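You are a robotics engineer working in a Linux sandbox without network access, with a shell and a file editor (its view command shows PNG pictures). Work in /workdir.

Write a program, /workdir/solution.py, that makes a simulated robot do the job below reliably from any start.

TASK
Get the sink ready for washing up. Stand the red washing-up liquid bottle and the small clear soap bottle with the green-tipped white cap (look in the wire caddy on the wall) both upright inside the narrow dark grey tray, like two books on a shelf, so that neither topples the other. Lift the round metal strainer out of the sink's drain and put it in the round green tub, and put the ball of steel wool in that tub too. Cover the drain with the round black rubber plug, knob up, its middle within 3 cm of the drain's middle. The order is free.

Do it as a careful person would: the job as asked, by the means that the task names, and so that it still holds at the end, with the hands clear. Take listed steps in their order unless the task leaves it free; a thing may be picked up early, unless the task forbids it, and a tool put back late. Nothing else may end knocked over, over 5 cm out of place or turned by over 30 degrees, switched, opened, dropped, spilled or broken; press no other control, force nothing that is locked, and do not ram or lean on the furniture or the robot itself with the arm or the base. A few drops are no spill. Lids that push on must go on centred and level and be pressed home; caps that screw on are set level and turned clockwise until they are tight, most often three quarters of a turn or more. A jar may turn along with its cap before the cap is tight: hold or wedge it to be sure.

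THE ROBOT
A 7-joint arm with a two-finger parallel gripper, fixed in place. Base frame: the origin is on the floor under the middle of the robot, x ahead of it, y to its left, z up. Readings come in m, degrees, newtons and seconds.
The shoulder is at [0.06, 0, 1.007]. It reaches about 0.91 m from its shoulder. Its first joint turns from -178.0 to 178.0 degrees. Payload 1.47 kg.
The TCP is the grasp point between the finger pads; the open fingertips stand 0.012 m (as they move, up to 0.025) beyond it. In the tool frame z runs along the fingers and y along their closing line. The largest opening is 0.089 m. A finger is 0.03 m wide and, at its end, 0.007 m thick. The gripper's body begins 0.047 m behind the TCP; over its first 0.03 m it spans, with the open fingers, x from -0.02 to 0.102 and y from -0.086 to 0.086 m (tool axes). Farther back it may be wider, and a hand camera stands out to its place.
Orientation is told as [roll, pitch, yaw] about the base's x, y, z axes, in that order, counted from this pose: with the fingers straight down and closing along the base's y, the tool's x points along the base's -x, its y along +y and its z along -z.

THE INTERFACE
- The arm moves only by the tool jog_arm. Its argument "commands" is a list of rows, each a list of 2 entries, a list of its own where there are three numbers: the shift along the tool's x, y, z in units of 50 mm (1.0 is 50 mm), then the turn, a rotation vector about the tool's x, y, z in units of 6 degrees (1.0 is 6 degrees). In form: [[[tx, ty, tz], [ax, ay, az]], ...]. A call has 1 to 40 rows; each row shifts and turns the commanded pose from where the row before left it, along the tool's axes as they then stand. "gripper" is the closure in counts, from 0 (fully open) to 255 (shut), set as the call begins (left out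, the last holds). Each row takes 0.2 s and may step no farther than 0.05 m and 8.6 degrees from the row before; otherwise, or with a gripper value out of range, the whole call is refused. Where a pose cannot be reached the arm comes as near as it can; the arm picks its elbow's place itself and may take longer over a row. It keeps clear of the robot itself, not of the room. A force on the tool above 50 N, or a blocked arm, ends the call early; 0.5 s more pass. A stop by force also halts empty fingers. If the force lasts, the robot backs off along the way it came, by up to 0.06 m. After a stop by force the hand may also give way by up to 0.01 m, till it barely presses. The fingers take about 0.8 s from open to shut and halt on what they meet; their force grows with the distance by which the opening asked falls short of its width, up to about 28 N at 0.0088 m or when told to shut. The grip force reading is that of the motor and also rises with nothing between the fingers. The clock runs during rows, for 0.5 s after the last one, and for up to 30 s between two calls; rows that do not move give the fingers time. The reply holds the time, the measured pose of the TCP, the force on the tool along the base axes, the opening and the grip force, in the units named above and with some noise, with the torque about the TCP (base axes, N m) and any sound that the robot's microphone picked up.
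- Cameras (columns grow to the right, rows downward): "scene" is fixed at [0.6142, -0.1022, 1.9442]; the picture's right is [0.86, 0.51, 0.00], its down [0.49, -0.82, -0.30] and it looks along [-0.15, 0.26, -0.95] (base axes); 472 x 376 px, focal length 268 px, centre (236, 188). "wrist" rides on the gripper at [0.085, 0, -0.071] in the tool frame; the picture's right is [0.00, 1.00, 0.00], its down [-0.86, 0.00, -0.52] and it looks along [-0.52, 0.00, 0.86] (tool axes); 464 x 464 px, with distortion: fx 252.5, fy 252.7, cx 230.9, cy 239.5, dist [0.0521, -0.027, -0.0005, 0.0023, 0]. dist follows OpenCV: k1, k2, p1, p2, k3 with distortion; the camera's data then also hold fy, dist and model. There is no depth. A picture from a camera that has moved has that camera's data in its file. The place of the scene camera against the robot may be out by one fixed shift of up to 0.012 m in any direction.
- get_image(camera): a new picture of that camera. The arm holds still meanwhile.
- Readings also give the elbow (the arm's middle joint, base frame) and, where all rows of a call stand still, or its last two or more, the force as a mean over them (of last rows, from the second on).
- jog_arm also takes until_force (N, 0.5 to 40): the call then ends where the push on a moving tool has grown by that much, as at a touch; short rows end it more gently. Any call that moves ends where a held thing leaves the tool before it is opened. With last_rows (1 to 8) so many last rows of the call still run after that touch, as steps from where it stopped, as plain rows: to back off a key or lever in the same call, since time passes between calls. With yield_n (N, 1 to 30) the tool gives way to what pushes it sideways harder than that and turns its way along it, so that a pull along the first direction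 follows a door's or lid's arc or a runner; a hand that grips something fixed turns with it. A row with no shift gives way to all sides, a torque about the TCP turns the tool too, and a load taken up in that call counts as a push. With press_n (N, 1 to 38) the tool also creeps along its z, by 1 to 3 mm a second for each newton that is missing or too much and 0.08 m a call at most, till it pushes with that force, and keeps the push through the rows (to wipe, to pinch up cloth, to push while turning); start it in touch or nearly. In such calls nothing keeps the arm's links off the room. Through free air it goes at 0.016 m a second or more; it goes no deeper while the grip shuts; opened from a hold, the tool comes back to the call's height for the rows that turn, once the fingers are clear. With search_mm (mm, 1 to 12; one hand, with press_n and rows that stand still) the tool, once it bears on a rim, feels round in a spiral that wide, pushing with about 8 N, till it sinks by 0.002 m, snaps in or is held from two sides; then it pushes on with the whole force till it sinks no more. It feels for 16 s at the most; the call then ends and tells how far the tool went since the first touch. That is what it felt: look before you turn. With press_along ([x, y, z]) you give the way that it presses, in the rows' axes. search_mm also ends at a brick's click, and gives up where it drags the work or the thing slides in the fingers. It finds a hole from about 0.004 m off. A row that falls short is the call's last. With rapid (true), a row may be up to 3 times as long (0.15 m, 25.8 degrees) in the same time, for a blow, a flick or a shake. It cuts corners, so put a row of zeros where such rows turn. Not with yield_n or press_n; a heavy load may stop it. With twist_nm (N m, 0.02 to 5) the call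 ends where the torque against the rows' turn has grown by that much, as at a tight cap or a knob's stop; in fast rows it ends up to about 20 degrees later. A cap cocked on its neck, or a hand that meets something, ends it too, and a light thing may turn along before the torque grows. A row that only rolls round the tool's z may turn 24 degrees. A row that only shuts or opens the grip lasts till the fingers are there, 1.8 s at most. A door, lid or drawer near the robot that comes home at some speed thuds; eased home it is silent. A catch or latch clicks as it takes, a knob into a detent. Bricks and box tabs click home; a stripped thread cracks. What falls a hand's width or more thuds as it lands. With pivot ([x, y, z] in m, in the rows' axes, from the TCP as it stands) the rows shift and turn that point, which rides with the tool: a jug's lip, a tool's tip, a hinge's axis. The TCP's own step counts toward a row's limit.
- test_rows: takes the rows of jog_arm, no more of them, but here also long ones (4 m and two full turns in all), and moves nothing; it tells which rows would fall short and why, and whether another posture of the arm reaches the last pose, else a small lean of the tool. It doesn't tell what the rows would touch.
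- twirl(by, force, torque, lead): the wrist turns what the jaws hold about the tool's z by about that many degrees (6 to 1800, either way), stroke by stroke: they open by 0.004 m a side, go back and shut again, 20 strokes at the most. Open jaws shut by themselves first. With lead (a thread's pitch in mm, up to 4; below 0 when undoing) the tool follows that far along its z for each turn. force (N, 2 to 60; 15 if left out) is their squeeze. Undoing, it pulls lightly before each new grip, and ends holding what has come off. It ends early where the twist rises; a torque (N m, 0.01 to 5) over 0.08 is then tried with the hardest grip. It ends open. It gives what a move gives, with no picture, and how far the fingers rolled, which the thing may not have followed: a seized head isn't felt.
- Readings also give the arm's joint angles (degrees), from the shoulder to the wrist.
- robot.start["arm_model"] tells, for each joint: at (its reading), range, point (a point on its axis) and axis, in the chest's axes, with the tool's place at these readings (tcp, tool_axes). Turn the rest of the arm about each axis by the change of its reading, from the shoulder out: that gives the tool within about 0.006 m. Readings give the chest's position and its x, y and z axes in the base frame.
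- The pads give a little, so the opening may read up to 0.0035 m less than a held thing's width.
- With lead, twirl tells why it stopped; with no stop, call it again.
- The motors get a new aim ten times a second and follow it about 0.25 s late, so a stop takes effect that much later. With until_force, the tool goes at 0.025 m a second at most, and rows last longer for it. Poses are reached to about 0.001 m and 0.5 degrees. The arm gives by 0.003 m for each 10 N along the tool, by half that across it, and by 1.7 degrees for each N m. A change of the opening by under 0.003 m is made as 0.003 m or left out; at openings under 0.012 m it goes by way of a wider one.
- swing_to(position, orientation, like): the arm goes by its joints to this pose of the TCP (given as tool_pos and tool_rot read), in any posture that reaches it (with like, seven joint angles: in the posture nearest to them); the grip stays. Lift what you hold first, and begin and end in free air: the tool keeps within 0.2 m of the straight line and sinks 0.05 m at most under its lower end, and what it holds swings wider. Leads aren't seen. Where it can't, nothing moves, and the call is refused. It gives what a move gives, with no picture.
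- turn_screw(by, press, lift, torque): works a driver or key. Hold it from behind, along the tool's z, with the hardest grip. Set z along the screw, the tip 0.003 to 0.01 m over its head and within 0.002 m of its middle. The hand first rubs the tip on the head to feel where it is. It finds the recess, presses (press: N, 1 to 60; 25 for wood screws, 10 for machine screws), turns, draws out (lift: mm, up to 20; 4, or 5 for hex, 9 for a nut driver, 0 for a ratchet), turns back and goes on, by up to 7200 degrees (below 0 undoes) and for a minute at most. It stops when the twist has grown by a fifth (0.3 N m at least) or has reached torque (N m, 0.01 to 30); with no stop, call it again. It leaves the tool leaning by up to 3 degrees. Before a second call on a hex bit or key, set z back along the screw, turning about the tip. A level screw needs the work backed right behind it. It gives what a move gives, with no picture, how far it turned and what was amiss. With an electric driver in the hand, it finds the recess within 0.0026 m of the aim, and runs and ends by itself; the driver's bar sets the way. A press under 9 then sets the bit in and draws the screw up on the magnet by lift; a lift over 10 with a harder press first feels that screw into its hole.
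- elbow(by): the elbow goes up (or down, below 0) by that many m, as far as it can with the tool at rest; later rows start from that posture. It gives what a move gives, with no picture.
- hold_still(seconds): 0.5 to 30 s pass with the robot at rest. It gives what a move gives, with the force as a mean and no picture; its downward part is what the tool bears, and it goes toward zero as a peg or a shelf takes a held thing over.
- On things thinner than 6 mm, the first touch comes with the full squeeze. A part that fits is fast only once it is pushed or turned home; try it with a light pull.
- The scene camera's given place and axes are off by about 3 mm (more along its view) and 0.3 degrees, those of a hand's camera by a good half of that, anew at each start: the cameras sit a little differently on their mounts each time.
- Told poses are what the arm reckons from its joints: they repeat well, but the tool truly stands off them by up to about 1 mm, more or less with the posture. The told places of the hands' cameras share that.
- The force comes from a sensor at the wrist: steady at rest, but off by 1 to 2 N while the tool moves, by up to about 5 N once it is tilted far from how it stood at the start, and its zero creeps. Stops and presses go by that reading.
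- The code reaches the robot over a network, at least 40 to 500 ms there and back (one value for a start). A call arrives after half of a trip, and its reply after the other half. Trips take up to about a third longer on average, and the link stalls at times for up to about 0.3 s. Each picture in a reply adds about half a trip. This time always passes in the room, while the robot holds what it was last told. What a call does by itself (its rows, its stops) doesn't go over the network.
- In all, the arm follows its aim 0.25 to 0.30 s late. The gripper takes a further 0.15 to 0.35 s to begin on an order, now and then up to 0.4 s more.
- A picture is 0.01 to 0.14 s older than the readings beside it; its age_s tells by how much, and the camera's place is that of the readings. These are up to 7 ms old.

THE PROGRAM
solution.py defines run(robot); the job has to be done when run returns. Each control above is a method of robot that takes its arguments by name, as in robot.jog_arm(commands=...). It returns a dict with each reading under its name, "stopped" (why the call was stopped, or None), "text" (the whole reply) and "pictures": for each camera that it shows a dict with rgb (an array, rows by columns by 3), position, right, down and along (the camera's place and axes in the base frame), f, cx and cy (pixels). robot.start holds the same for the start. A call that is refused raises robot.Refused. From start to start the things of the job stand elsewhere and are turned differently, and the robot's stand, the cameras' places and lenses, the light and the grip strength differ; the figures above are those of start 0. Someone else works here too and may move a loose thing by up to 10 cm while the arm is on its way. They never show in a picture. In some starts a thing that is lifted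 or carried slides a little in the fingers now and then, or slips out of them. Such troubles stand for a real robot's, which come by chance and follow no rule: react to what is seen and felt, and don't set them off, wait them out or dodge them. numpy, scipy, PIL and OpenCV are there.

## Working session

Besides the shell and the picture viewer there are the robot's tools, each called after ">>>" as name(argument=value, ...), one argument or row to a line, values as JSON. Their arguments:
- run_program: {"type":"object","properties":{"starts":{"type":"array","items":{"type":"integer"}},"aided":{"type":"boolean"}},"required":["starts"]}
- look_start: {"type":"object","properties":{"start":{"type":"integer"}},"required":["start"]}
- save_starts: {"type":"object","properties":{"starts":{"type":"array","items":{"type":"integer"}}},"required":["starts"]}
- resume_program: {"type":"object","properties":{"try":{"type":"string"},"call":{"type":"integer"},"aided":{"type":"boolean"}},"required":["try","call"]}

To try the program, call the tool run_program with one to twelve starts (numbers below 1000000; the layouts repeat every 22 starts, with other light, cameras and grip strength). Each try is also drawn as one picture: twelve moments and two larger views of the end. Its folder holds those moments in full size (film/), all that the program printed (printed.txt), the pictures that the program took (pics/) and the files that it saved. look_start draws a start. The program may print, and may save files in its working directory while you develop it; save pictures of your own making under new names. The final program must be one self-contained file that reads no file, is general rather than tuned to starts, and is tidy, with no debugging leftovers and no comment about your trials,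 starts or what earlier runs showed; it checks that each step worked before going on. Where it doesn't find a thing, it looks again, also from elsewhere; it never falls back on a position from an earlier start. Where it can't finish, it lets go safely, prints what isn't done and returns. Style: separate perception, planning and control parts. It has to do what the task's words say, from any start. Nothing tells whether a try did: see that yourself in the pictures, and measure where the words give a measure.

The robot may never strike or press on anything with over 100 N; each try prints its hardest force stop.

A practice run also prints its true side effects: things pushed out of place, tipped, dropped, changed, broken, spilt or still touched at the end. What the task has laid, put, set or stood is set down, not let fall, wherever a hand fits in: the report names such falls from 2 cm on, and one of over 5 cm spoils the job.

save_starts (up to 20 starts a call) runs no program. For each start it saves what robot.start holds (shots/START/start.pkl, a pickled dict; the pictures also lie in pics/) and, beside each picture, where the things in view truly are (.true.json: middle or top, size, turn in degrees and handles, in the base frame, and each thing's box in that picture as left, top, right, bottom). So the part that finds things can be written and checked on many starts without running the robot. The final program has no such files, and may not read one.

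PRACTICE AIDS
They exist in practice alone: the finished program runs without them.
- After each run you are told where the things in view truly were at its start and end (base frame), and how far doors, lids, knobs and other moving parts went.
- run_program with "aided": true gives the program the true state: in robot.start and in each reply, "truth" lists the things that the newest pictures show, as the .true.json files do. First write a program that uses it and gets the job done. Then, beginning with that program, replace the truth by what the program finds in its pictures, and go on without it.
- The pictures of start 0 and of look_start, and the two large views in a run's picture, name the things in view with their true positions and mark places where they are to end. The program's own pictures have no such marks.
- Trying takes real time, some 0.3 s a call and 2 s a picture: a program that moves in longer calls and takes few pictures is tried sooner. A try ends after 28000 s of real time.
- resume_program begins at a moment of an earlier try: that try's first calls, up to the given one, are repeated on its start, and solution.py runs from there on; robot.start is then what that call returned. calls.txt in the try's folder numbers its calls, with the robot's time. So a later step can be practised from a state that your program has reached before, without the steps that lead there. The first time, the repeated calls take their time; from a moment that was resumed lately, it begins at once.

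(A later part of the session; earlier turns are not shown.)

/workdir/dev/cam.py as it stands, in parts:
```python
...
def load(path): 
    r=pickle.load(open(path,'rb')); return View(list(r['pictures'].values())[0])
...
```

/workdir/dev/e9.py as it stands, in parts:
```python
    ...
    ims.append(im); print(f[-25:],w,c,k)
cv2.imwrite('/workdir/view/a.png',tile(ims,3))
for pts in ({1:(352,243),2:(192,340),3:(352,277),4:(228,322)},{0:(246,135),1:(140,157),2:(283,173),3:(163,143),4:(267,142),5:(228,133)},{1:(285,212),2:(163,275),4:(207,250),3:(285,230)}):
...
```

>>> run_program(
  starts=[0,1,2,3,4,5,6,8],
  aided=true,
)

```text
start 0: the program ran to its end; ended at 591 s after 382 calls; force stops 0; side effects: dish soap tipped; dish soap was dropped, not set down; picture: runs/018_start0/film.png
truly, at the start (base frame, m): washing-up liquid bottle middle [0.597, -0.158, 0.921], turned 51.0 degrees; door tray top [0.648, 0.053, 0.824], turned -58.0 degrees; dish soap bottle middle [0.497, 0.647, 0.995], turned -84.0 degrees; drain strainer middle [0.389, 0.456, 0.629], turned -45.0 degrees; small plastic tub middle [0.772, -0.182, 0.852], turned -46.0 degrees; steel scourer middle [0.82, -0.042, 0.835], turned -45.0 degrees; sink plug middle [0.514, -0.056, 0.835], turned -74.0 degrees; plug hole top [0.389, 0.456, 0.654], turned -45.0 degrees; cap of the red washing-up liquid bottle middle [0.597, -0.158, 1.018], turned 51.0 degrees; storage tray middle [0.648, 0.053, 0.861], turned -58.0 degrees
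truly, at the end (base frame, m): washing-up liquid bottle middle [0.669, 0.014, 0.925], turned 127.0 degrees; door tray top [0.648, 0.053, 0.824], turned -58.0 degrees; dish soap bottle middle [0.353, 0.454, 0.669], turned 73.0 degrees; drain strainer middle [0.391, 0.456, 0.629], turned -49.0 degrees; small plastic tub middle [0.772, -0.182, 0.852], turned -46.0 degrees; steel scourer middle [0.793, -0.197, 0.839], turned -26.0 degrees; sink plug middle [0.514, -0.056, 0.835], turned -74.0 degrees; plug hole top [0.389, 0.456, 0.654], turned -45.0 degrees; cap of the red washing-up liquid bottle middle [0.669, 0.014, 1.022], turned 127.0 degrees; storage tray middle [0.648, 0.053, 0.861], turned -58.0 degrees; wire utensil holder middle [0.809, 0.212, 0.935], turned -45.0 degrees; swivel spout middle [0.588, 0.367, 0.958], turned to 41.0 degrees (shut 41.0, open 0.0); microfibre towel middle [0.712, 0.391, 1.189], its own corners [[0.681, 0.44, 1.033], [0.759, 0.363, 1.072], [0.732, 0.354, 1.079], [0.681, 0.404, 1.063]], 6% lying open; rubber band middle [0.59, 0.422, 1.026]; cutting board middle [0.904, 0.268, 0.949], turned -45.0 degrees
truly, parts that move: swivel spout turns from 41 (shut) to 0 (open) degrees: 41 at the start, 41 to 41 on the way, 41 at the end; mixer lever turns from 0 (shut) to 24 (open) degrees: -0 at the start, -0 to -0 on the way, -0 at the end; filter tap knob turns from 0 (shut) to 90 (open) degrees: -0 at the start, -0 to -0 on the way, -0 at the end; hot-cold swing of the mixer lever turns from 41 (shut) to -41 (open) degrees: 41 at the start, 41 to 41 on the way, 41 at the end; top drawer of the right unit slides from 0 (shut) to 455 (open) mm: 0 at the start, 0 to 0 on the way, 0 at the end
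Not done: stand the soap bottle in the tray (the soap doesn't stay put).
Not done: put the strainer in the tub (the strainer can't be reached).
Not done: cover the drain with the plug (not seen in its place).

start 1: the program ran to its end; ended at 764 s after 467 calls; force stops 0; side effects: dish soap tipped; dish soap was dropped, not set down; picture: runs/018_start1/film.png
truly, at the start (base frame, m): washing-up liquid bottle middle [0.358, -0.505, 0.921], turned 10.0 degrees; door tray top [0.536, -0.378, 0.824], turned 99.0 degrees; dish soap bottle middle [0.795, 0.1, 0.995], turned -90.0 degrees; drain strainer middle [0.597, 0.047, 0.629], turned -90.0 degrees; small plastic tub middle [0.384, -0.685, 0.852], turned -33.0 degrees; steel scourer middle [0.55, -0.61, 0.835], turned -90.0 degrees; sink plug middle [0.354, -0.348, 0.835], turned -67.0 degrees; plug hole top [0.597, 0.047, 0.654], turned -90.0 degrees; cap of the red washing-up liquid bottle middle [0.358, -0.505, 1.018], turned 10.0 degrees; rubber band end middle [0.679, -0.184, 0.985]; storage tray middle [0.536, -0.378, 0.861], turned 99.0 degrees; swivel spout middle [0.676, -0.157, 0.958], turned to 41.0 degrees (shut 41.0, open 0.0); rubber band middle [0.716, -0.12, 1.026]; rubber band middle [0.719, -0.117, 1.025]; rubber band middle [0.724, -0.113, 1.025]; rubber band middle [0.727, -0.11, 1.025]
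truly, at the end (base frame, m): washing-up liquid bottle middle [0.541, -0.423, 0.925], turned 96.0 degrees; door tray top [0.536, -0.378, 0.824], turned 99.0 degrees; dish soap bottle middle [0.614, 0.063, 0.667], turned -47.0 degrees; drain strainer middle [0.597, 0.047, 0.629], turned -90.0 degrees; small plastic tub middle [0.384, -0.685, 0.852], turned -33.0 degrees; steel scourer middle [0.403, -0.699, 0.839], turned -38.0 degrees; sink plug middle [0.354, -0.348, 0.835], turned -67.0 degrees; plug hole top [0.597, 0.047, 0.654], turned -90.0 degrees; cap of the red washing-up liquid bottle middle [0.541, -0.423, 1.022], turned 96.0 degrees; storage tray middle [0.536, -0.378, 0.861], turned 99.0 degrees; swivel spout middle [0.676, -0.157, 0.958], turned to 41.0 degrees (shut 41.0, open 0.0); wire utensil holder middle [0.722, -0.422, 0.935], turned -90.0 degrees; microfibre towel middle [0.78, -0.227, 1.189], its own corners [[0.793, -0.171, 1.033], [0.794, -0.28, 1.072], [0.768, -0.268, 1.079], [0.767, -0.197, 1.063]], 6% lying open; mixer lever middle [0.75, -0.09, 1.071], turned to -0.0 degrees (shut 0.0, open 24.0); cutting board middle [0.828, -0.45, 0.949], turned -90.0 degrees; lace curtain middle [0.861, -0.478, 1.293], its own corners [[0.854, -0.246, 1.083], [0.859, -0.71, 1.084], [0.861, -0.705, 1.503], [0.85, -0.25, 1.503]], 4% lying open
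truly, parts that move: swivel spout turns from 41 (shut) to 0 (open) degrees: 41 at the start, 41 to 41 on the way, 41 at the end; filter tap knob turns from 0 (shut) to 90 (open) degrees: -0 at the start, -0 to -0 on the way, -0 at the end; mixer lever turns from 0 (shut) to 24 (open) degrees: -0 at the start, -0 to -0 on the way, -0 at the end; hot-cold swing of the mixer lever turns from 41 (shut) to -41 (open) degrees: 41 at the start, 41 to 41 on the way, 41 at the end; top drawer of the right unit slides from 0 (shut) to 455 (open) mm: 0 at the start, 0 to 0 on the way, 0 at the end
Not done: stand the soap bottle in the tray (the fingers missed the soap).
Not done: put the strainer in the tub (the strainer isn't to be seen).
Not done: cover the drain with the plug (not seen in its place).

start 2: the program ran to its end; ended at 1749 s after 1015 calls; force stops 0; side effects: dish soap tipped; sink plug tipped; dish soap was dropped, not set down; picture: runs/018_start2/film.png
truly, at the start (base frame, m): washing-up liquid bottle middle [0.357, -0.571, 0.921], turned 89.0 degrees; door tray top [0.475, -0.449, 0.824], turned 114.0 degrees; dish soap bottle middle [0.745, 0.05, 0.995], turned -90.0 degrees; drain strainer middle [0.547, -0.003, 0.629], turned -90.0 degrees; small plastic tub middle [0.317, -0.722, 0.852], turned -18.0 degrees; steel scourer middle [0.5, -0.66, 0.835], turned -90.0 degrees; sink plug middle [0.316, -0.446, 0.835], turned -85.0 degrees; plug hole top [0.547, -0.003, 0.654], turned -90.0 degrees; cap of the red washing-up liquid bottle middle [0.357, -0.571, 1.018], turned 89.0 degrees; rubber band end middle [0.629, -0.234, 0.985]; rubber band middle [0.666, -0.17, 1.026]; microfibre towel middle [0.73, -0.277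, 1.189], its own corners [[0.743, -0.221, 1.033], [0.744, -0.33, 1.072], [0.718, -0.318, 1.079], [0.717, -0.247, 1.063]], 6% lying open; rubber band middle [0.669, -0.167, 1.025]; swivel spout middle [0.626, -0.207, 0.958], turned to 41.0 degrees (shut 41.0, open 0.0); rubber band middle [0.674, -0.163, 1.025]; rubber band middle [0.677, -0.16, 1.025]
truly, at the end (base frame, m): washing-up liquid bottle middle [0.492, -0.491, 0.925], turned 114.0 degrees; door tray top [0.475, -0.45, 0.824], turned 114.0 degrees; dish soap bottle middle [0.507, -0.014, 0.674], turned -75.0 degrees; drain strainer middle [0.549, -0.002, 0.629], turned -89.0 degrees; small plastic tub middle [0.317, -0.722, 0.852], turned -18.0 degrees; steel scourer middle [0.326, -0.752, 0.839], turned -144.0 degrees; sink plug middle [0.548, -0.003, 0.685], turned -31.0 degrees; plug hole top [0.547, -0.003, 0.654], turned -90.0 degrees; cap of the red washing-up liquid bottle middle [0.492, -0.491, 1.022], turned 114.0 degrees; storage tray middle [0.475, -0.45, 0.861], turned 114.0 degrees; wire utensil holder middle [0.672, -0.472, 0.935], turned -90.0 degrees; swivel spout middle [0.626, -0.207, 0.958], turned to 41.0 degrees (shut 41.0, open 0.0); microfibre towel middle [0.73, -0.277, 1.189], its own corners [[0.743, -0.221, 1.033], [0.744, -0.33, 1.072], [0.718, -0.318, 1.079], [0.717, -0.247, 1.063]], 6% lying open; mixer lever middle [0.7, -0.14, 1.071], turned to -0.0 degrees (shut 0.0, open 24.0); cutting board middle [0.778, -0.5, 0.949], turned -90.0 degrees; lace curtain middle [0.811, -0.528, 1.293], its own corners [[0.804, -0.296, 1.083], [0.809, -0.76, 1.084], [0.811, -0.755, 1.503], [0.8, -0.3, 1.503]], 4% lying open
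truly, parts that move: swivel spout turns from 41 (shut) to 0 (open) degrees: 41 at the start, 41 to 41 on the way, 41 at the end; filter tap knob turns from 0 (shut) to 90 (open) degrees: -0 at the start, -0 to -0 on the way, -0 at the end; mixer lever turns from 0 (shut) to 24 (open) degrees: -0 at the start, -0 to -0 on the way, -0 at the end; hot-cold swing of the mixer lever turns from 41 (shut) to -41 (open) degrees: 41 at the start, 41 to 41 on the way, 41 at the end; top drawer of the right unit slides from 0 (shut) to 455 (open) mm: 0 at the start, 0 to 0 on the way, 0 at the end
Not done: stand the soap bottle in the tray (the soap doesn't stay put).
Not done: put the strainer in the tub (the strainer doesn't stay put).
Not done: cover the drain with the plug (the plug isn't to be seen).

start 3: the program ran to its end; ended at 525 s after 247 calls; force stops 0; side effects: none; picture: runs/018_start3/film.png
truly, at the start (base frame, m): washing-up liquid bottle middle [0.28, -0.569, 0.921], turned -32.0 degrees; door tray top [0.51, -0.423, 0.824], turned -93.0 degrees; dish soap bottle middle [0.757, 0.039, 0.995], turned 1.0 degrees; drain strainer middle [0.547, -0.003, 0.629], turned -90.0 degrees; small plastic tub middle [0.291, -0.721, 0.852], turned 0.0 degrees; steel scourer middle [0.476, -0.702, 0.835], turned 0.0 degrees; sink plug middle [0.28, -0.402, 0.835], turned 80.0 degrees; plug hole top [0.547, -0.003, 0.654], turned -90.0 degrees; cap of the red washing-up liquid bottle middle [0.28, -0.569, 1.018], turned -32.0 degrees
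truly, at the end (base frame, m): washing-up liquid bottle middle [0.512, -0.377, 0.925], turned 88.0 degrees; door tray top [0.51, -0.423, 0.824], turned -93.0 degrees; dish soap bottle middle [0.506, -0.473, 0.875], turned 95.0 degrees; drain strainer middle [0.279, -0.716, 0.854], turned -133.0 degrees; small plastic tub middle [0.296, -0.724, 0.852], turned 1.0 degrees; steel scourer middle [0.33, -0.741, 0.839], turned 84.0 degrees; sink plug middle [0.55, -0.002, 0.669], turned 141.0 degrees; plug hole top [0.547, -0.003, 0.654], turned -90.0 degrees; cap of the red washing-up liquid bottle middle [0.512, -0.377, 1.022], turned 88.0 degrees; soap bottle cap middle [0.506, -0.473, 0.932], turned 95.0 degrees; rubber band end middle [0.629, -0.234, 0.985]; storage tray middle [0.51, -0.423, 0.861], turned -93.0 degrees; swivel spout middle [0.626, -0.207, 0.958], turned to 41.0 degrees (shut 41.0, open 0.0); rubber band middle [0.666, -0.17, 1.026]; microfibre towel middle [0.73, -0.277, 1.189], its own corners [[0.743, -0.221, 1.033], [0.744, -0.33, 1.072], [0.718, -0.318, 1.079], [0.717, -0.247, 1.063]], 6% lying open; wire utensil holder middle [0.672, -0.472, 0.935], turned -90.0 degrees
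truly, parts that move: swivel spout turns from 41 (shut) to 0 (open) degrees: 41 at the start, 41 to 41 on the way, 41 at the end; filter tap knob turns from 0 (shut) to 90 (open) degrees: -0 at the start, -0 to -0 on the way, -0 at the end; mixer lever turns from 0 (shut) to 24 (open) degrees: -0 at the start, -0 to -0 on the way, -0 at the end; hot-cold swing of the mixer lever turns from 41 (shut) to -41 (open) degrees: 41 at the start, 41 to 41 on the way, 41 at the end; top drawer of the right unit slides from 0 (shut) to 455 (open) mm: 0 at the start, 0 to 0 on the way, 0 at the end

start 4: the program ran to its end; ended at 355 s after 192 calls; force stops 0; side effects: none; picture: runs/018_start4/film.png
truly, at the start (base frame, m): washing-up liquid bottle middle [0.329, -0.487, 0.921], turned 12.0 degrees; door tray top [0.578, -0.382, 0.824], turned -83.0 degrees; dish soap bottle middle [0.815, 0.098, 0.995], turned 82.0 degrees; drain strainer middle [0.597, 0.047, 0.629], turned -90.0 degrees; small plastic tub middle [0.43, -0.69, 0.852], turned -90.0 degrees; steel scourer middle [0.55, -0.61, 0.835], turned -90.0 degrees; sink plug middle [0.425, -0.355, 0.835], turned 76.0 degrees; plug hole top [0.597, 0.047, 0.654], turned -90.0 degrees; rubber band middle [0.716, -0.12, 1.026]; rubber band end middle [0.679, -0.184, 0.985]; rubber band middle [0.719, -0.117, 1.025]; swivel spout middle [0.676, -0.157, 0.958], turned to 41.0 degrees (shut 41.0, open 0.0); rubber band middle [0.724, -0.113, 1.025]; rubber band middle [0.727, -0.11, 1.025]; rubber band middle [0.73, -0.107, 1.025]; rubber band middle [0.733, -0.105, 1.024]
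truly, at the end (base frame, m): washing-up liquid bottle middle [0.582, -0.426, 0.925], turned -83.0 degrees; door tray top [0.578, -0.382, 0.824], turned -83.0 degrees; dish soap bottle middle [0.573, -0.334, 0.875], turned 94.0 degrees; drain strainer middle [0.416, -0.684, 0.853], turned -166.0 degrees; small plastic tub middle [0.433, -0.692, 0.852], turned -91.0 degrees; steel scourer middle [0.467, -0.711, 0.839], turned -51.0 degrees; sink plug middle [0.6, 0.048, 0.669], turned 127.0 degrees; plug hole top [0.597, 0.047, 0.654], turned -90.0 degrees; cap of the red washing-up liquid bottle middle [0.582, -0.426, 1.022], turned -83.0 degrees; soap bottle cap middle [0.573, -0.334, 0.932], turned 94.0 degrees; rubber band end middle [0.679, -0.184, 0.985]; storage tray middle [0.578, -0.382, 0.861], turned -83.0 degrees; swivel spout middle [0.676, -0.157, 0.958], turned to 41.0 degrees (shut 41.0, open 0.0); microfibre towel middle [0.78, -0.227, 1.189], its own corners [[0.793, -0.171, 1.033], [0.794, -0.28, 1.072], [0.768, -0.268, 1.079], [0.767, -0.197, 1.063]], 6% lying open; wire utensil holder middle [0.722, -0.422, 0.935], turned -90.0 degrees; mixer lever middle [0.75, -0.09, 1.071], turned to -0.0 degrees (shut 0.0, open 24.0)
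truly, parts that move: swivel spout turns from 41 (shut) to 0 (open) degrees: 41 at the start, 41 to 41 on the way, 41 at the end; filter tap knob turns from 0 (shut) to 90 (open) degrees: -0 at the start, -0 to -0 on the way, -0 at the end; mixer lever turns from 0 (shut) to 24 (open) degrees: -0 at the start, -0 to -0 on the way, -0 at the end; top drawer of the right unit slides from 0 (shut) to 455 (open) mm: 0 at the start, 0 to 0 on the way, 0 at the end

start 5: the program ran to its end; ended at 345 s after 188 calls; force stops 0; side effects: none; picture: runs/018_start5/film.png
truly, at the start (base frame, m): washing-up liquid bottle middle [0.289, -0.475, 0.921], turned 166.0 degrees; door tray top [0.502, -0.432, 0.824], turned -85.0 degrees; dish soap bottle middle [0.745, 0.15, 0.995], turned -90.0 degrees; drain strainer middle [0.547, 0.097, 0.629], turned -90.0 degrees; small plastic tub middle [0.292, -0.621, 0.852], turned -113.0 degrees; steel scourer middle [0.454, -0.687, 0.835], turned 25.0 degrees; sink plug middle [0.334, -0.341, 0.835], turned -81.0 degrees; plug hole top [0.547, 0.097, 0.654], turned -90.0 degrees; rubber band end middle [0.629, -0.134, 0.985]; microfibre towel middle [0.73, -0.177, 1.189], its own corners [[0.743, -0.121, 1.033], [0.744, -0.23, 1.072], [0.718, -0.218, 1.079], [0.717, -0.147, 1.063]], 6% lying open; swivel spout middle [0.626, -0.107, 0.958], turned to 41.0 degrees (shut 41.0, open 0.0); cap of the red washing-up liquid bottle middle [0.289, -0.475, 1.018], turned 166.0 degrees; mixer lever middle [0.7, -0.04, 1.071], turned to -0.0 degrees (shut 0.0, open 24.0); wire utensil holder middle [0.672, -0.372, 0.935], turned -90.0 degrees; storage tray middle [0.502, -0.432, 0.861], turned -85.0 degrees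; cutting board middle [0.778, -0.4, 0.949], turned -90.0 degrees
truly, at the end (base frame, m): washing-up liquid bottle middle [0.504, -0.474, 0.925], turned 93.0 degrees; door tray top [0.502, -0.432, 0.824], turned -85.0 degrees; dish soap bottle middle [0.495, -0.381, 0.875], turned -87.0 degrees; drain strainer middle [0.28, -0.613, 0.852], turned -143.0 degrees; small plastic tub middle [0.292, -0.621, 0.852], turned -113.0 degrees; steel scourer middle [0.302, -0.646, 0.839], turned -3.0 degrees; sink plug middle [0.549, 0.098, 0.669], turned -20.0 degrees; plug hole top [0.547, 0.097, 0.654], turned -90.0 degrees; cap of the red washing-up liquid bottle middle [0.504, -0.474, 1.022], turned 93.0 degrees; soap bottle cap middle [0.495, -0.381, 0.932], turned -87.0 degrees; storage tray middle [0.502, -0.432, 0.861], turned -85.0 degrees; wire utensil holder middle [0.672, -0.372, 0.935], turned -90.0 degrees; swivel spout middle [0.626, -0.107, 0.958], turned to 41.0 degrees (shut 41.0, open 0.0); microfibre towel middle [0.73, -0.177, 1.189], its own corners [[0.743, -0.121, 1.033], [0.744, -0.23, 1.072], [0.718, -0.218, 1.079], [0.717, -0.147, 1.063]], 6% lying open; cutting board middle [0.778, -0.4, 0.949], turned -90.0 degrees; mixer lever middle [0.7, -0.04, 1.071], turned to -0.0 degrees (shut 0.0, open 24.0)
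truly, parts that move: swivel spout turns from 41 (shut) to 0 (open) degrees: 41 at the start, 41 to 41 on the way, 41 at the end; mixer lever turns from 0 (shut) to 24 (open) degrees: -0 at the start, -0 to -0 on the way, -0 at the end; filter tap knob turns from 0 (shut) to 90 (open) degrees: -0 at the start, -0 to -0 on the way, -0 at the end; hot-cold swing of the mixer lever turns from 41 (shut) to -41 (open) degrees: 41 at the start, 41 to 41 on the way, 41 at the end; top drawer of the right unit slides from 0 (shut) to 455 (open) mm: 0 at the start, 0 to 0 on the way, 0 at the end

start 6: the program ran to its end; ended at 258 s after 144 calls; force stops 0; side effects: washing up liquid was dropped, not set down; picture: runs/018_start6/film.png
truly, at the start (base frame, m): washing-up liquid bottle middle [0.298, -0.538, 0.921], turned 20.0 degrees; door tray top [0.531, -0.489, 0.824], turned 91.0 degrees; dish soap bottle middle [0.745, 0.05, 0.995], turned -90.0 degrees; drain strainer middle [0.547, -0.003, 0.629], turned -90.0 degrees; small plastic tub middle [0.355, -0.754, 0.852], turned 111.0 degrees; steel scourer middle [0.5, -0.66, 0.835], turned -90.0 degrees; sink plug middle [0.365, -0.388, 0.835], turned 166.0 degrees; plug hole top [0.547, -0.003, 0.654], turned -90.0 degrees; rubber band middle [0.666, -0.17, 1.026]; mixer lever middle [0.7, -0.14, 1.071], turned to -0.0 degrees (shut 0.0, open 24.0); rubber band middle [0.669, -0.167, 1.025]; rubber band middle [0.674, -0.163, 1.025]; rubber band middle [0.677, -0.16, 1.025]; rubber band middle [0.68, -0.157, 1.025]; rubber band middle [0.683, -0.155, 1.024]; hot-cold swing of the mixer lever middle [0.71, -0.131, 1.051], turned to 41.0 degrees (shut 41.0, open -41.0)
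truly, at the end (base frame, m): washing-up liquid bottle middle [0.534, -0.527, 0.925], turned 80.0 degrees; door tray top [0.53, -0.491, 0.824], turned 91.0 degrees; dish soap bottle middle [0.529, -0.439, 0.875], turned -90.0 degrees; drain strainer middle [0.349, -0.743, 0.85], turned -121.0 degrees; small plastic tub middle [0.355, -0.754, 0.852], turned 111.0 degrees; steel scourer middle [0.368, -0.786, 0.839], turned -161.0 degrees; sink plug middle [0.55, -0.002, 0.669], turned -142.0 degrees; plug hole top [0.547, -0.003, 0.654], turned -90.0 degrees; cap of the red washing-up liquid bottle middle [0.534, -0.527, 1.022], turned 80.0 degrees; soap bottle cap middle [0.529, -0.439, 0.932], turned -90.0 degrees; storage tray middle [0.53, -0.491, 0.861], turned 91.0 degrees; wire utensil holder middle [0.673, -0.472, 0.935], turned -90.0 degrees; swivel spout middle [0.626, -0.207, 0.958], turned to 41.0 degrees (shut 41.0, open 0.0); microfibre towel middle [0.73, -0.277, 1.189], its own corners [[0.743, -0.221, 1.033], [0.744, -0.33, 1.072], [0.718, -0.318, 1.079], [0.717, -0.247, 1.063]], 6% lying open; rubber band middle [0.674, -0.163, 1.025]; rubber band middle [0.68, -0.157, 1.025]
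truly, parts that move: mixer lever turns from 0 (shut) to 24 (open) degrees: -0 at the start, -0 to -0 on the way, -0 at the end; hot-cold swing of the mixer lever turns from 41 (shut) to -41 (open) degrees: 41 at the start, 41 to 41 on the way, 41 at the end; swivel spout turns from 41 (shut) to 0 (open) degrees: 41 at the start, 41 to 41 on the way, 41 at the end; filter tap knob turns from 0 (shut) to 90 (open) degrees: -0 at the start, -0 to -0 on the way, -0 at the end; top drawer of the right unit slides from 0 (shut) to 455 (open) mm: 0 at the start, 0 to 0 on the way, 0 at the end

start 8: the program ran to its end; ended at 371 s after 190 calls; force stops 0; side effects: none; picture: runs/018_start8/film.png
truly, at the start (base frame, m): washing-up liquid bottle middle [0.494, -0.049, 0.921], turned 40.0 degrees; door tray top [0.566, 0.17, 0.824], turned -45.0 degrees; dish soap bottle middle [0.385, 0.739, 0.995], turned -45.0 degrees; drain strainer middle [0.283, 0.562, 0.629], turned -45.0 degrees; small plastic tub middle [0.635, -0.138, 0.852], turned -2.0 degrees; steel scourer middle [0.745, -0.024, 0.835], turned -104.0 degrees; sink plug middle [0.403, 0.102, 0.835], turned -166.0 degrees; plug hole top [0.283, 0.562, 0.654], turned -45.0 degrees; rubber band end middle [0.503, 0.456, 0.985]; rubber band middle [0.484, 0.528, 1.026]; rubber band middle [0.485, 0.532, 1.025]; rubber band middle [0.485, 0.539, 1.025]; swivel spout middle [0.482, 0.473, 0.958], turned to 41.0 degrees (shut 41.0, open 0.0); rubber band middle [0.485, 0.543, 1.025]; microfibre towel middle [0.606, 0.497, 1.189], its own corners [[0.575, 0.546, 1.033], [0.653, 0.469, 1.072], [0.626, 0.46, 1.079], [0.575, 0.51, 1.063]], 6% lying open; rubber band middle [0.486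, 0.546, 1.025]
truly, at the end (base frame, m): washing-up liquid bottle middle [0.595, 0.14, 0.925], turned 135.0 degrees; door tray top [0.566, 0.17, 0.824], turned -45.0 degrees; dish soap bottle middle [0.53, 0.205, 0.875], turned -45.0 degrees; drain strainer middle [0.625, -0.148, 0.853], turned -103.0 degrees; small plastic tub middle [0.635, -0.139, 0.852], turned -2.0 degrees; steel scourer middle [0.666, -0.152, 0.844], turned 1.0 degrees; sink plug middle [0.284, 0.562, 0.669], turned -116.0 degrees; plug hole top [0.283, 0.562, 0.654], turned -45.0 degrees; cap of the red washing-up liquid bottle middle [0.595, 0.14, 1.022], turned 135.0 degrees; soap bottle cap middle [0.53, 0.205, 0.932], turned -45.0 degrees; storage tray middle [0.566, 0.17, 0.861], turned -45.0 degrees; wire utensil holder middle [0.703, 0.318, 0.935], turned -45.0 degrees; swivel spout middle [0.482, 0.473, 0.958], turned to 41.0 degrees (shut 41.0, open 0.0); microfibre towel middle [0.606, 0.497, 1.189], its own corners [[0.575, 0.546, 1.033], [0.653, 0.469, 1.072], [0.626, 0.46, 1.079], [0.575, 0.51, 1.063]], 6% lying open; cutting board middle [0.797, 0.374, 0.949], turned -45.0 degrees; mixer lever middle [0.487, 0.574, 1.071], turned to -0.0 degrees (shut 0.0, open 24.0)
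truly, parts that move: swivel spout turns from 41 (shut) to 0 (open) degrees: 41 at the start, 41 to 41 on the way, 41 at the end; mixer lever turns from 0 (shut) to 24 (open) degrees: -0 at the start, -0 to -0 on the way, -0 at the end; hot-cold swing of the mixer lever turns from 41 (shut) to -41 (open) degrees: 41 at the start, 41 to 41 on the way, 41 at the end; top drawer of the right unit slides from 0 (shut) to 455 (open) mm: 0 at the start, 0 to 0 on the way, 0 at the end
```

```bash
cd /workdir && for s in 0 1 2 3; do echo == $s; sed -n '/DROP/,$p' runs/018_start$s/log.txt | grep -v "find \(red\|tray\|tub\|plug\|wool\)\|^ *[0-9.]* *pic" | cut -c1-130 | head -32; done; for s in 4 5 6 8; do echo == $s; grep -A6 DROP runs/018_start$s/log.txt | cut -c1-130; done
```

```text
== 0
  93.0 DROP soap [0.129 0.053 1.134]
  97.7    jog_arm [0.439, 0.5875, 1.1336] w 0.0 F [-0.2, 0.2, 0.0]  
  97.7 SETBACK in pick the soap slipped
 100.4    REST soap [0.353, 0.454, 0.669] tilt 115
 102.6     find soap 0.04 none
 109.0 order soap red strainer plug -1 cpu 0.7
 116.7     find soap 0.22 sup 0.60 vis 0.79 err -7.7 6.7 12.0 yaw 7.7 truetilt 115 LIES
 116.7 searched soap
 122.5     find soap 0.04 sup 0.56 vis 0.71 err 1.6 3.6 12.0 yaw 2.0 truetilt 115 LIES
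 127.0     find soap 0.22 sup 0.62 vis 0.79 err -10.0 2.9 12.0 yaw -8.7 truetilt 115 LIES
 127.0 searched soap
 131.9     find soap 0.04 sup 0.00 vis 0.69 err -3.8 -0.5 12.0 yaw -7.2 truetilt 115 LIES
 136.3     find soap 0.22 sup 0.65 vis 0.78 err -3.0 1.9 12.0 yaw -3.9 truetilt 115 LIES
 136.3 searched soap
 141.5     find soap 0.04 sup 0.69 vis 0.70 err 2.0 1.5 12.0 yaw -3.6 truetilt 115 LIES
 144.6     find soap 0.04 sup 0.51 vis 0.68 err 4.5 1.9 12.0 yaw -2.7 truetilt 115 LIES
 150.1     find soap 0.22 sup 0.64 vis 0.78 err -0.5 1.7 12.0 yaw -3.1 truetilt 115 LIES
 150.1 searched soap
 155.2     find soap 0.04 sup 0.63 vis 0.70 err 2.8 1.6 12.0 yaw -1.7 truetilt 115 LIES
 158.3     find soap 0.04 sup 0.49 vis 0.68 err 6.8 2.5 12.0 yaw -1.1 truetilt 115 LIES
 163.7     find soap 0.22 sup 0.64 vis 0.79 err -9.0 2.6 12.0 yaw -7.9 truetilt 115 LIES
 163.7 searched soap
 169.0     find soap 0.04 sup 0.00 vis 0.68 err -4.3 -1.4 12.0 yaw -8.2 truetilt 115 LIES
 173.4     find soap 0.22 sup 0.61 vis 0.78 err -3.5 2.3 12.0 yaw -3.8 truetilt 115 LIES
 173.4 searched soap
 173.4 SETBACK in close_in the soap doesn't stay put
 173.4 SETBACK in pick the soap doesn't stay put
 179.5 order soap red strainer plug 1 cpu 0.7
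 189.3     find soap 0.04 sup 0.63 vis 0.70 err 2.5 1.1 12.0 yaw -2.5 truetilt 115 LIES
 192.4     find soap 0.04 sup 0.46 vis 0.67 err 5.4 2.7 12.0 yaw -1.2 truetilt 115 LIES
 197.8     find soap 0.22 sup 0.64 vis 0.78 err -0.3 1.7 12.0 yaw -3.0 truetilt 115 LIES
 197.8 searched soap
== 1
 101.1 DROP soap [0.082 0.048 1.135]
 106.0    jog_arm [0.6788, 0.0949, 1.135] w 0.0 F [0.2, 0.9, -0.3]  
 106.0 SETBACK in pick the soap slipped
 108.7    REST soap [0.611, 0.063, 0.67] tilt 98
 111.0     find soap 0.04 none
 117.1 order soap red strainer plug -1 cpu 0.8
 124.5     find soap 0.22 sup 0.79 vis 0.77 err 5.8 0.5 11.0 yaw -1.9 truetilt 98 LIES
 124.5 searched soap
 131.3     find soap 0.04 sup 0.55 vis 0.70 err 2.9 -1.1 11.0 yaw -1.1 truetilt 98 LIES
 137.5     find soap 0.22 sup 0.79 vis 0.80 err -1.2 -4.4 11.0 yaw 0.7 truetilt 98 LIES
 137.5 searched soap
 144.2     find soap 0.04 sup 0.62 vis 0.71 err -7.1 -9.3 11.0 yaw -2.6 truetilt 98 LIES
 147.8     find soap 0.04 sup 0.64 vis 0.70 err -11.7 -12.9 11.0 yaw -4.4 truetilt 98 LIES
 151.3     find soap 0.04 sup 0.55 vis 0.68 err -12.1 -12.5 11.0 yaw -2.8 truetilt 98 LIES
 158.7     find soap 0.22 sup 0.83 vis 0.80 err -3.7 -6.2 11.0 yaw -0.6 truetilt 98 LIES
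 158.7 searched soap
 165.2     find soap 0.04 sup 0.67 vis 0.72 err -10.2 -12.6 11.0 yaw -3.0 truetilt 98 LIES
 168.8     find soap 0.04 sup 0.69 vis 0.70 err -11.7 -13.5 11.0 yaw -0.9 truetilt 98 LIES
 172.5     find soap 0.04 sup 0.51 vis 0.68 err -11.7 -13.7 11.0 yaw -1.8 truetilt 98 LIES
 179.7     find soap 0.22 sup 0.53 vis 0.80 err -0.2 -3.5 11.0 yaw -0.9 truetilt 98 LIES
 181.4     find soap 0.30 sup 0.75 vis 0.80 err 0.5 -2.6 11.0 yaw 0.7 truetilt 98 LIES
 181.4 searched soap
 181.4 SETBACK in close_in the soap doesn't stay put
 181.4 SETBACK in pick the soap doesn't stay put
 186.1 order soap red strainer plug 1 cpu 0.6
 194.7     find soap 0.04 sup 0.56 vis 0.70 err 3.1 -1.8 11.0 yaw 0.2 truetilt 98 LIES
 200.8     find soap 0.22 sup 0.88 vis 0.79 err -4.2 -5.0 11.0 yaw -1.1 truetilt 98 LIES
 200.8 searched soap
 207.6     find soap 0.04 sup 0.61 vis 0.71 err -10.5 -12.4 11.0 yaw -3.6 truetilt 98 LIES
 211.3     find soap 0.04 sup 0.61 vis 0.71 err -12.4 -14.0 11.0 yaw -1.3 truetilt 98 LIES
 214.8     find soap 0.04 sup 0.53 vis 0.68 err -13.3 -15.0 11.0 yaw -1.7 truetilt 98 LIES
 222.1     find soap 0.22 sup 0.79 vis 0.80 err -3.3 -6.8 11.0 yaw 0.1 truetilt 98 LIES
== 2
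  61.8 DROP soap [ 0.069 -0.028  1.125]
  67.0    jog_arm [0.619, -0.0325, 1.1253] w 0.0 F [0.4, 0.3, 0.2]  
  67.0 SETBACK in line_up the soap slipped
  67.0 SETBACK in place the soap slipped
  69.7    REST soap [0.506, -0.016, 0.674] tilt 53
  72.0     find soap 0.04 none
  76.8 order soap red wool strainer plug -1 cpu 7.2
  89.8     find soap 0.22 none
  91.9     find soap 0.30 sup 0.87 vis 0.76 err -2.7 -1.3 7.0 yaw -0.8 truetilt 53 LIES
  91.9 searched soap
  97.4     find soap 0.04 sup 0.63 vis 0.79 err -2.9 -2.4 7.0 yaw 0.3 truetilt 53 LIES
 100.9     find soap 0.04 sup 0.52 vis 0.80 err -3.5 -3.2 7.0 yaw -1.5 truetilt 53 LIES
 106.9     find soap 0.22 sup 0.70 vis 0.82 err 14.6 2.4 7.0 yaw -7.4 truetilt 53 LIES
 106.9 searched soap
 114.0     find soap 0.04 sup 0.00 vis 0.70 err 14.0 3.0 7.0 yaw -6.7 truetilt 53 LIES
 120.5     find soap 0.22 sup 0.68 vis 0.81 err 12.8 -13.8 7.0 yaw -18.8 truetilt 53 LIES
 120.5 searched soap
 125.4     find soap 0.04 sup 0.43 vis 0.80 err 12.7 -12.9 7.0 yaw -19.8 truetilt 53 LIES
 129.7     find soap 0.22 sup 0.68 vis 0.81 err 11.1 8.5 7.0 yaw -0.2 truetilt 53 LIES
 129.7 searched soap
 136.6     find soap 0.04 sup 0.00 vis 0.71 err 4.5 6.1 7.0 yaw 0.5 truetilt 53 LIES
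 143.0     find soap 0.22 sup 0.67 vis 0.81 err 11.5 0.4 7.0 yaw -9.0 truetilt 53 LIES
 143.0 searched soap
 150.1     find soap 0.04 sup 0.00 vis 0.70 err 10.6 3.2 7.0 yaw -10.1 truetilt 53 LIES
 156.5     find soap 0.22 sup 0.67 vis 0.81 err 12.0 -14.2 7.0 yaw -18.1 truetilt 53 LIES
 156.5 searched soap
 156.5 SETBACK in close_in the soap doesn't stay put
 156.5 SETBACK in pick the soap doesn't stay put
 161.2 order soap red wool strainer plug 1 cpu 7.2
 175.7     find soap 0.04 sup 0.50 vis 0.80 err 14.4 -14.1 7.0 yaw -20.9 truetilt 53 LIES
 180.1     find soap 0.22 sup 0.72 vis 0.82 err 11.0 8.2 7.0 yaw -0.3 truetilt 53 LIES
 180.1 searched soap
== 3
 139.4 DROP soap [-0.046 -0.309  1.116]
 145.1    jog_arm [0.5039, -0.3105, 1.1164] w 0.0 F [0.6, 0.3, 0.0]  
 145.1 SETBACK in line_up the soap slipped
 145.1 SETBACK in place the soap slipped
 148.1    REST soap [0.527, 0.098, 0.679] tilt 88
 150.6     find soap 0.04 none
 156.6 order soap red strainer plug -1 cpu 0.8
 163.8     find soap 0.22 none
 166.8     find soap 0.45 none
 170.4     find soap 0.45 none
 175.7     find soap 0.09 sup 0.23 vis 1.00 err 193.9 96.7 315.5 yaw 27.0 truetilt 88
 179.2     find soap 0.30 sup 0.81 vis 0.76 err 0.3 2.4 2.0 yaw 2.0 truetilt 88 LIES
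 179.2 searched soap
 188.1     find soap 0.04 sup 0.93 vis 0.78 err 0.8 1.3 2.0 yaw 1.1 truetilt 88 LIES
 192.6     find soap 0.04 sup 0.75 vis 0.51 err 0.4 1.1 2.0 yaw 1.2 truetilt 88 LIES
 192.6 grasp soap az 64 lean 25 err 0.4 1.1 2.0 yaw 1.2 truetilt 88
 201.1    jog_arm [0.5481, 0.1407, 0.6935] w 0.0316 F [0.0, -0.3, 0.3]  
 203.7 SETBACK in placing the soap can't be set down
 203.7 ASIDE [-0.125 -0.062  0.681] lies True az 90 lean 25
 212.2    jog_arm [0.4249, 0.0334, 0.6951] w 0.0316 F [-0.6, -0.8, -1.1]  stopped in row 9: TOUCH's li
 212.2 lowered True 1.6 mm
 215.0    REST soap [0.428, -0.015, 0.681] tilt 90
 217.5     find soap 0.04 sup 0.77 vis 0.74 err -1.8 0.6 0.0 yaw -0.8 truetilt 90 LIES
 226.1 order soap red strainer plug -1 cpu 0.6
 234.7     find soap 0.04 sup 0.52 vis 0.68 err -1.8 0.0 0.0 yaw -0.1 truetilt 90 LIES
 240.2     find soap 0.22 sup 0.91 vis 0.78 err -0.8 2.4 -0.0 yaw 0.1 truetilt 90 LIES
 240.2 searched soap
 246.4     find soap 0.04 sup 0.58 vis 0.68 err -1.7 0.2 -0.0 yaw -0.0 truetilt 90 LIES
 251.9     find soap 0.22 sup 0.92 vis 0.79 err -0.8 2.6 -0.0 yaw 0.2 truetilt 90 LIES
 251.9 searched soap
 257.9     find soap 0.04 sup 0.65 vis 0.68 err -1.6 0.2 -0.0 yaw 0.1 truetilt 90 LIES
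 262.3     find soap 0.04 sup 0.73 vis 0.65 err -1.7 0.2 -0.0 yaw -0.9 truetilt 90 LIES
== 4
 154.7 DROP red [-0.183 -0.506  1.137]
 159.3    jog_arm [0.4208, -0.4598, 1.1383] w 0.0 F [0.3, 0.4, 0.2]  
 159.3 SETBACK in line_up the red slipped
 159.3 SETBACK in place the red slipped
 162.5    REST red [0.321, -0.367, 0.845] tilt 90
 164.8   pic 22 free_hand/release
 164.8     find red 0.04 sup 0.34 vis 0.79 err 69.0 -62.5 76.5 yaw 52.9 truetilt 90
== 5
 112.6 DROP red [-0.203 -0.576  1.151]
 117.8    jog_arm [0.3532, -0.4798, 1.1513] w 0.0 F [0.1, 0.3, 0.2]  
 117.8 SETBACK in line_up the red slipped
 117.8 SETBACK in place the red slipped
 120.4    REST red [0.274, -0.382, 0.845] tilt 90
 122.7   pic 16 free_hand/release
 122.7     find red 0.04 sup 0.30 vis 0.79 err 57.8 -73.8 76.5 yaw 65.0 truetilt 90
== 6
 108.2 DROP red [-0.038 -0.509  1.153]
 113.2    jog_arm [0.5135, -0.51, 1.1532] w 0.0 F [0.9, 0.3, 1.1]  
 113.2 SETBACK in line_up the red slipped
 113.2 SETBACK in place the red slipped
 115.9    REST red [0.534, -0.527, 0.925] tilt 0
 118.1   pic 17 free_hand/release
 118.1     find red 0.04 sup 0.80 vis 0.82 err 2.3 1.3 0.5 yaw 11.2
== 8
 202.5 DROP red [-0.15  -0.541  1.155]
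 207.7    jog_arm [0.5609, 0.0716, 1.1547] w 0.0 F [-0.1, -0.2, 0.4]  
 207.7 SETBACK in line_up the red slipped
 207.7 SETBACK in place the red slipped
 210.2    REST red [0.563, 0.076, 0.921] tilt 0
 212.8   pic 26 free_hand/release
 212.8     find red 0.04 sup 0.82 vis 0.84 err 0.8 -2.0 0.5 yaw -0.5
```

```bash
cd /workdir && for s in 0 1 2 3; do sed -n '/DROP/,$p' runs/018_start$s/log.txt | grep "pic " | head -9 | awk '{printf "%s:%s ",$3,$4}' | sed 's#pick/close_in/##g'; echo; done
cat > dev/mv2.py <<'E'
import pickle,sys,cv2,numpy as np,glob
# usage: mv2.py cols scale run:n ...
cols,sc=int(sys.argv[1]),float(sys.argv[2]); ims=[]
for a in sys.argv[3:]:
    run,ns=a.split(':')
    for n in ns.split(','):
        r=pickle.load(open(f'/workdir/runs/{run}/v{int(n):03d}.pkl','rb'))
        im=np.zeros((464,472,3),np.uint8); a=r['picture']['rgb'][:,:,::-1]; im[:a.shape[0],:a.shape[1]]=a
        im=cv2.resize(im,None,fx=sc,fy=sc,interpolation=cv2.INTER_CUBIC if sc>1 else cv2.INTER_AREA); cv2.putText(im,'%s %s'%(run,n),(5,16),0,0.5,(0,255,255),1); ims.append(im)
while len(ims)%cols: ims.append(ims[0]*0)
cv2.imwrite('/workdir/view/a.png',np.vstack([np.hstack(ims[i:i+cols]) for i in range(0,len(ims),cols)]))
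E
```

```text
16:free_hand/release 17:survey 18:search 19:is_at 20:search 21:is_at 22:search 23:is_at 24:is_at 
16:free_hand/release 17:survey 18:search 19:is_at 20:search 21:is_at 22:is_at 23:is_at 24:search 
10:free_hand/release 11:survey 12:search 13:search 14:is_at 15:is_at 16:search 17:is_at 18:search 
19:free_hand/release 20:survey 21:search 22:search 23:search 24:search 25:search 26:is_at 27:is_at 
```

```bash
cd /workdir && python3 dev/mv2.py 3 1 018_start0:18,19,24 018_start1:18,19,23 018_start2:13,14,15
```

```text
(no output)
```

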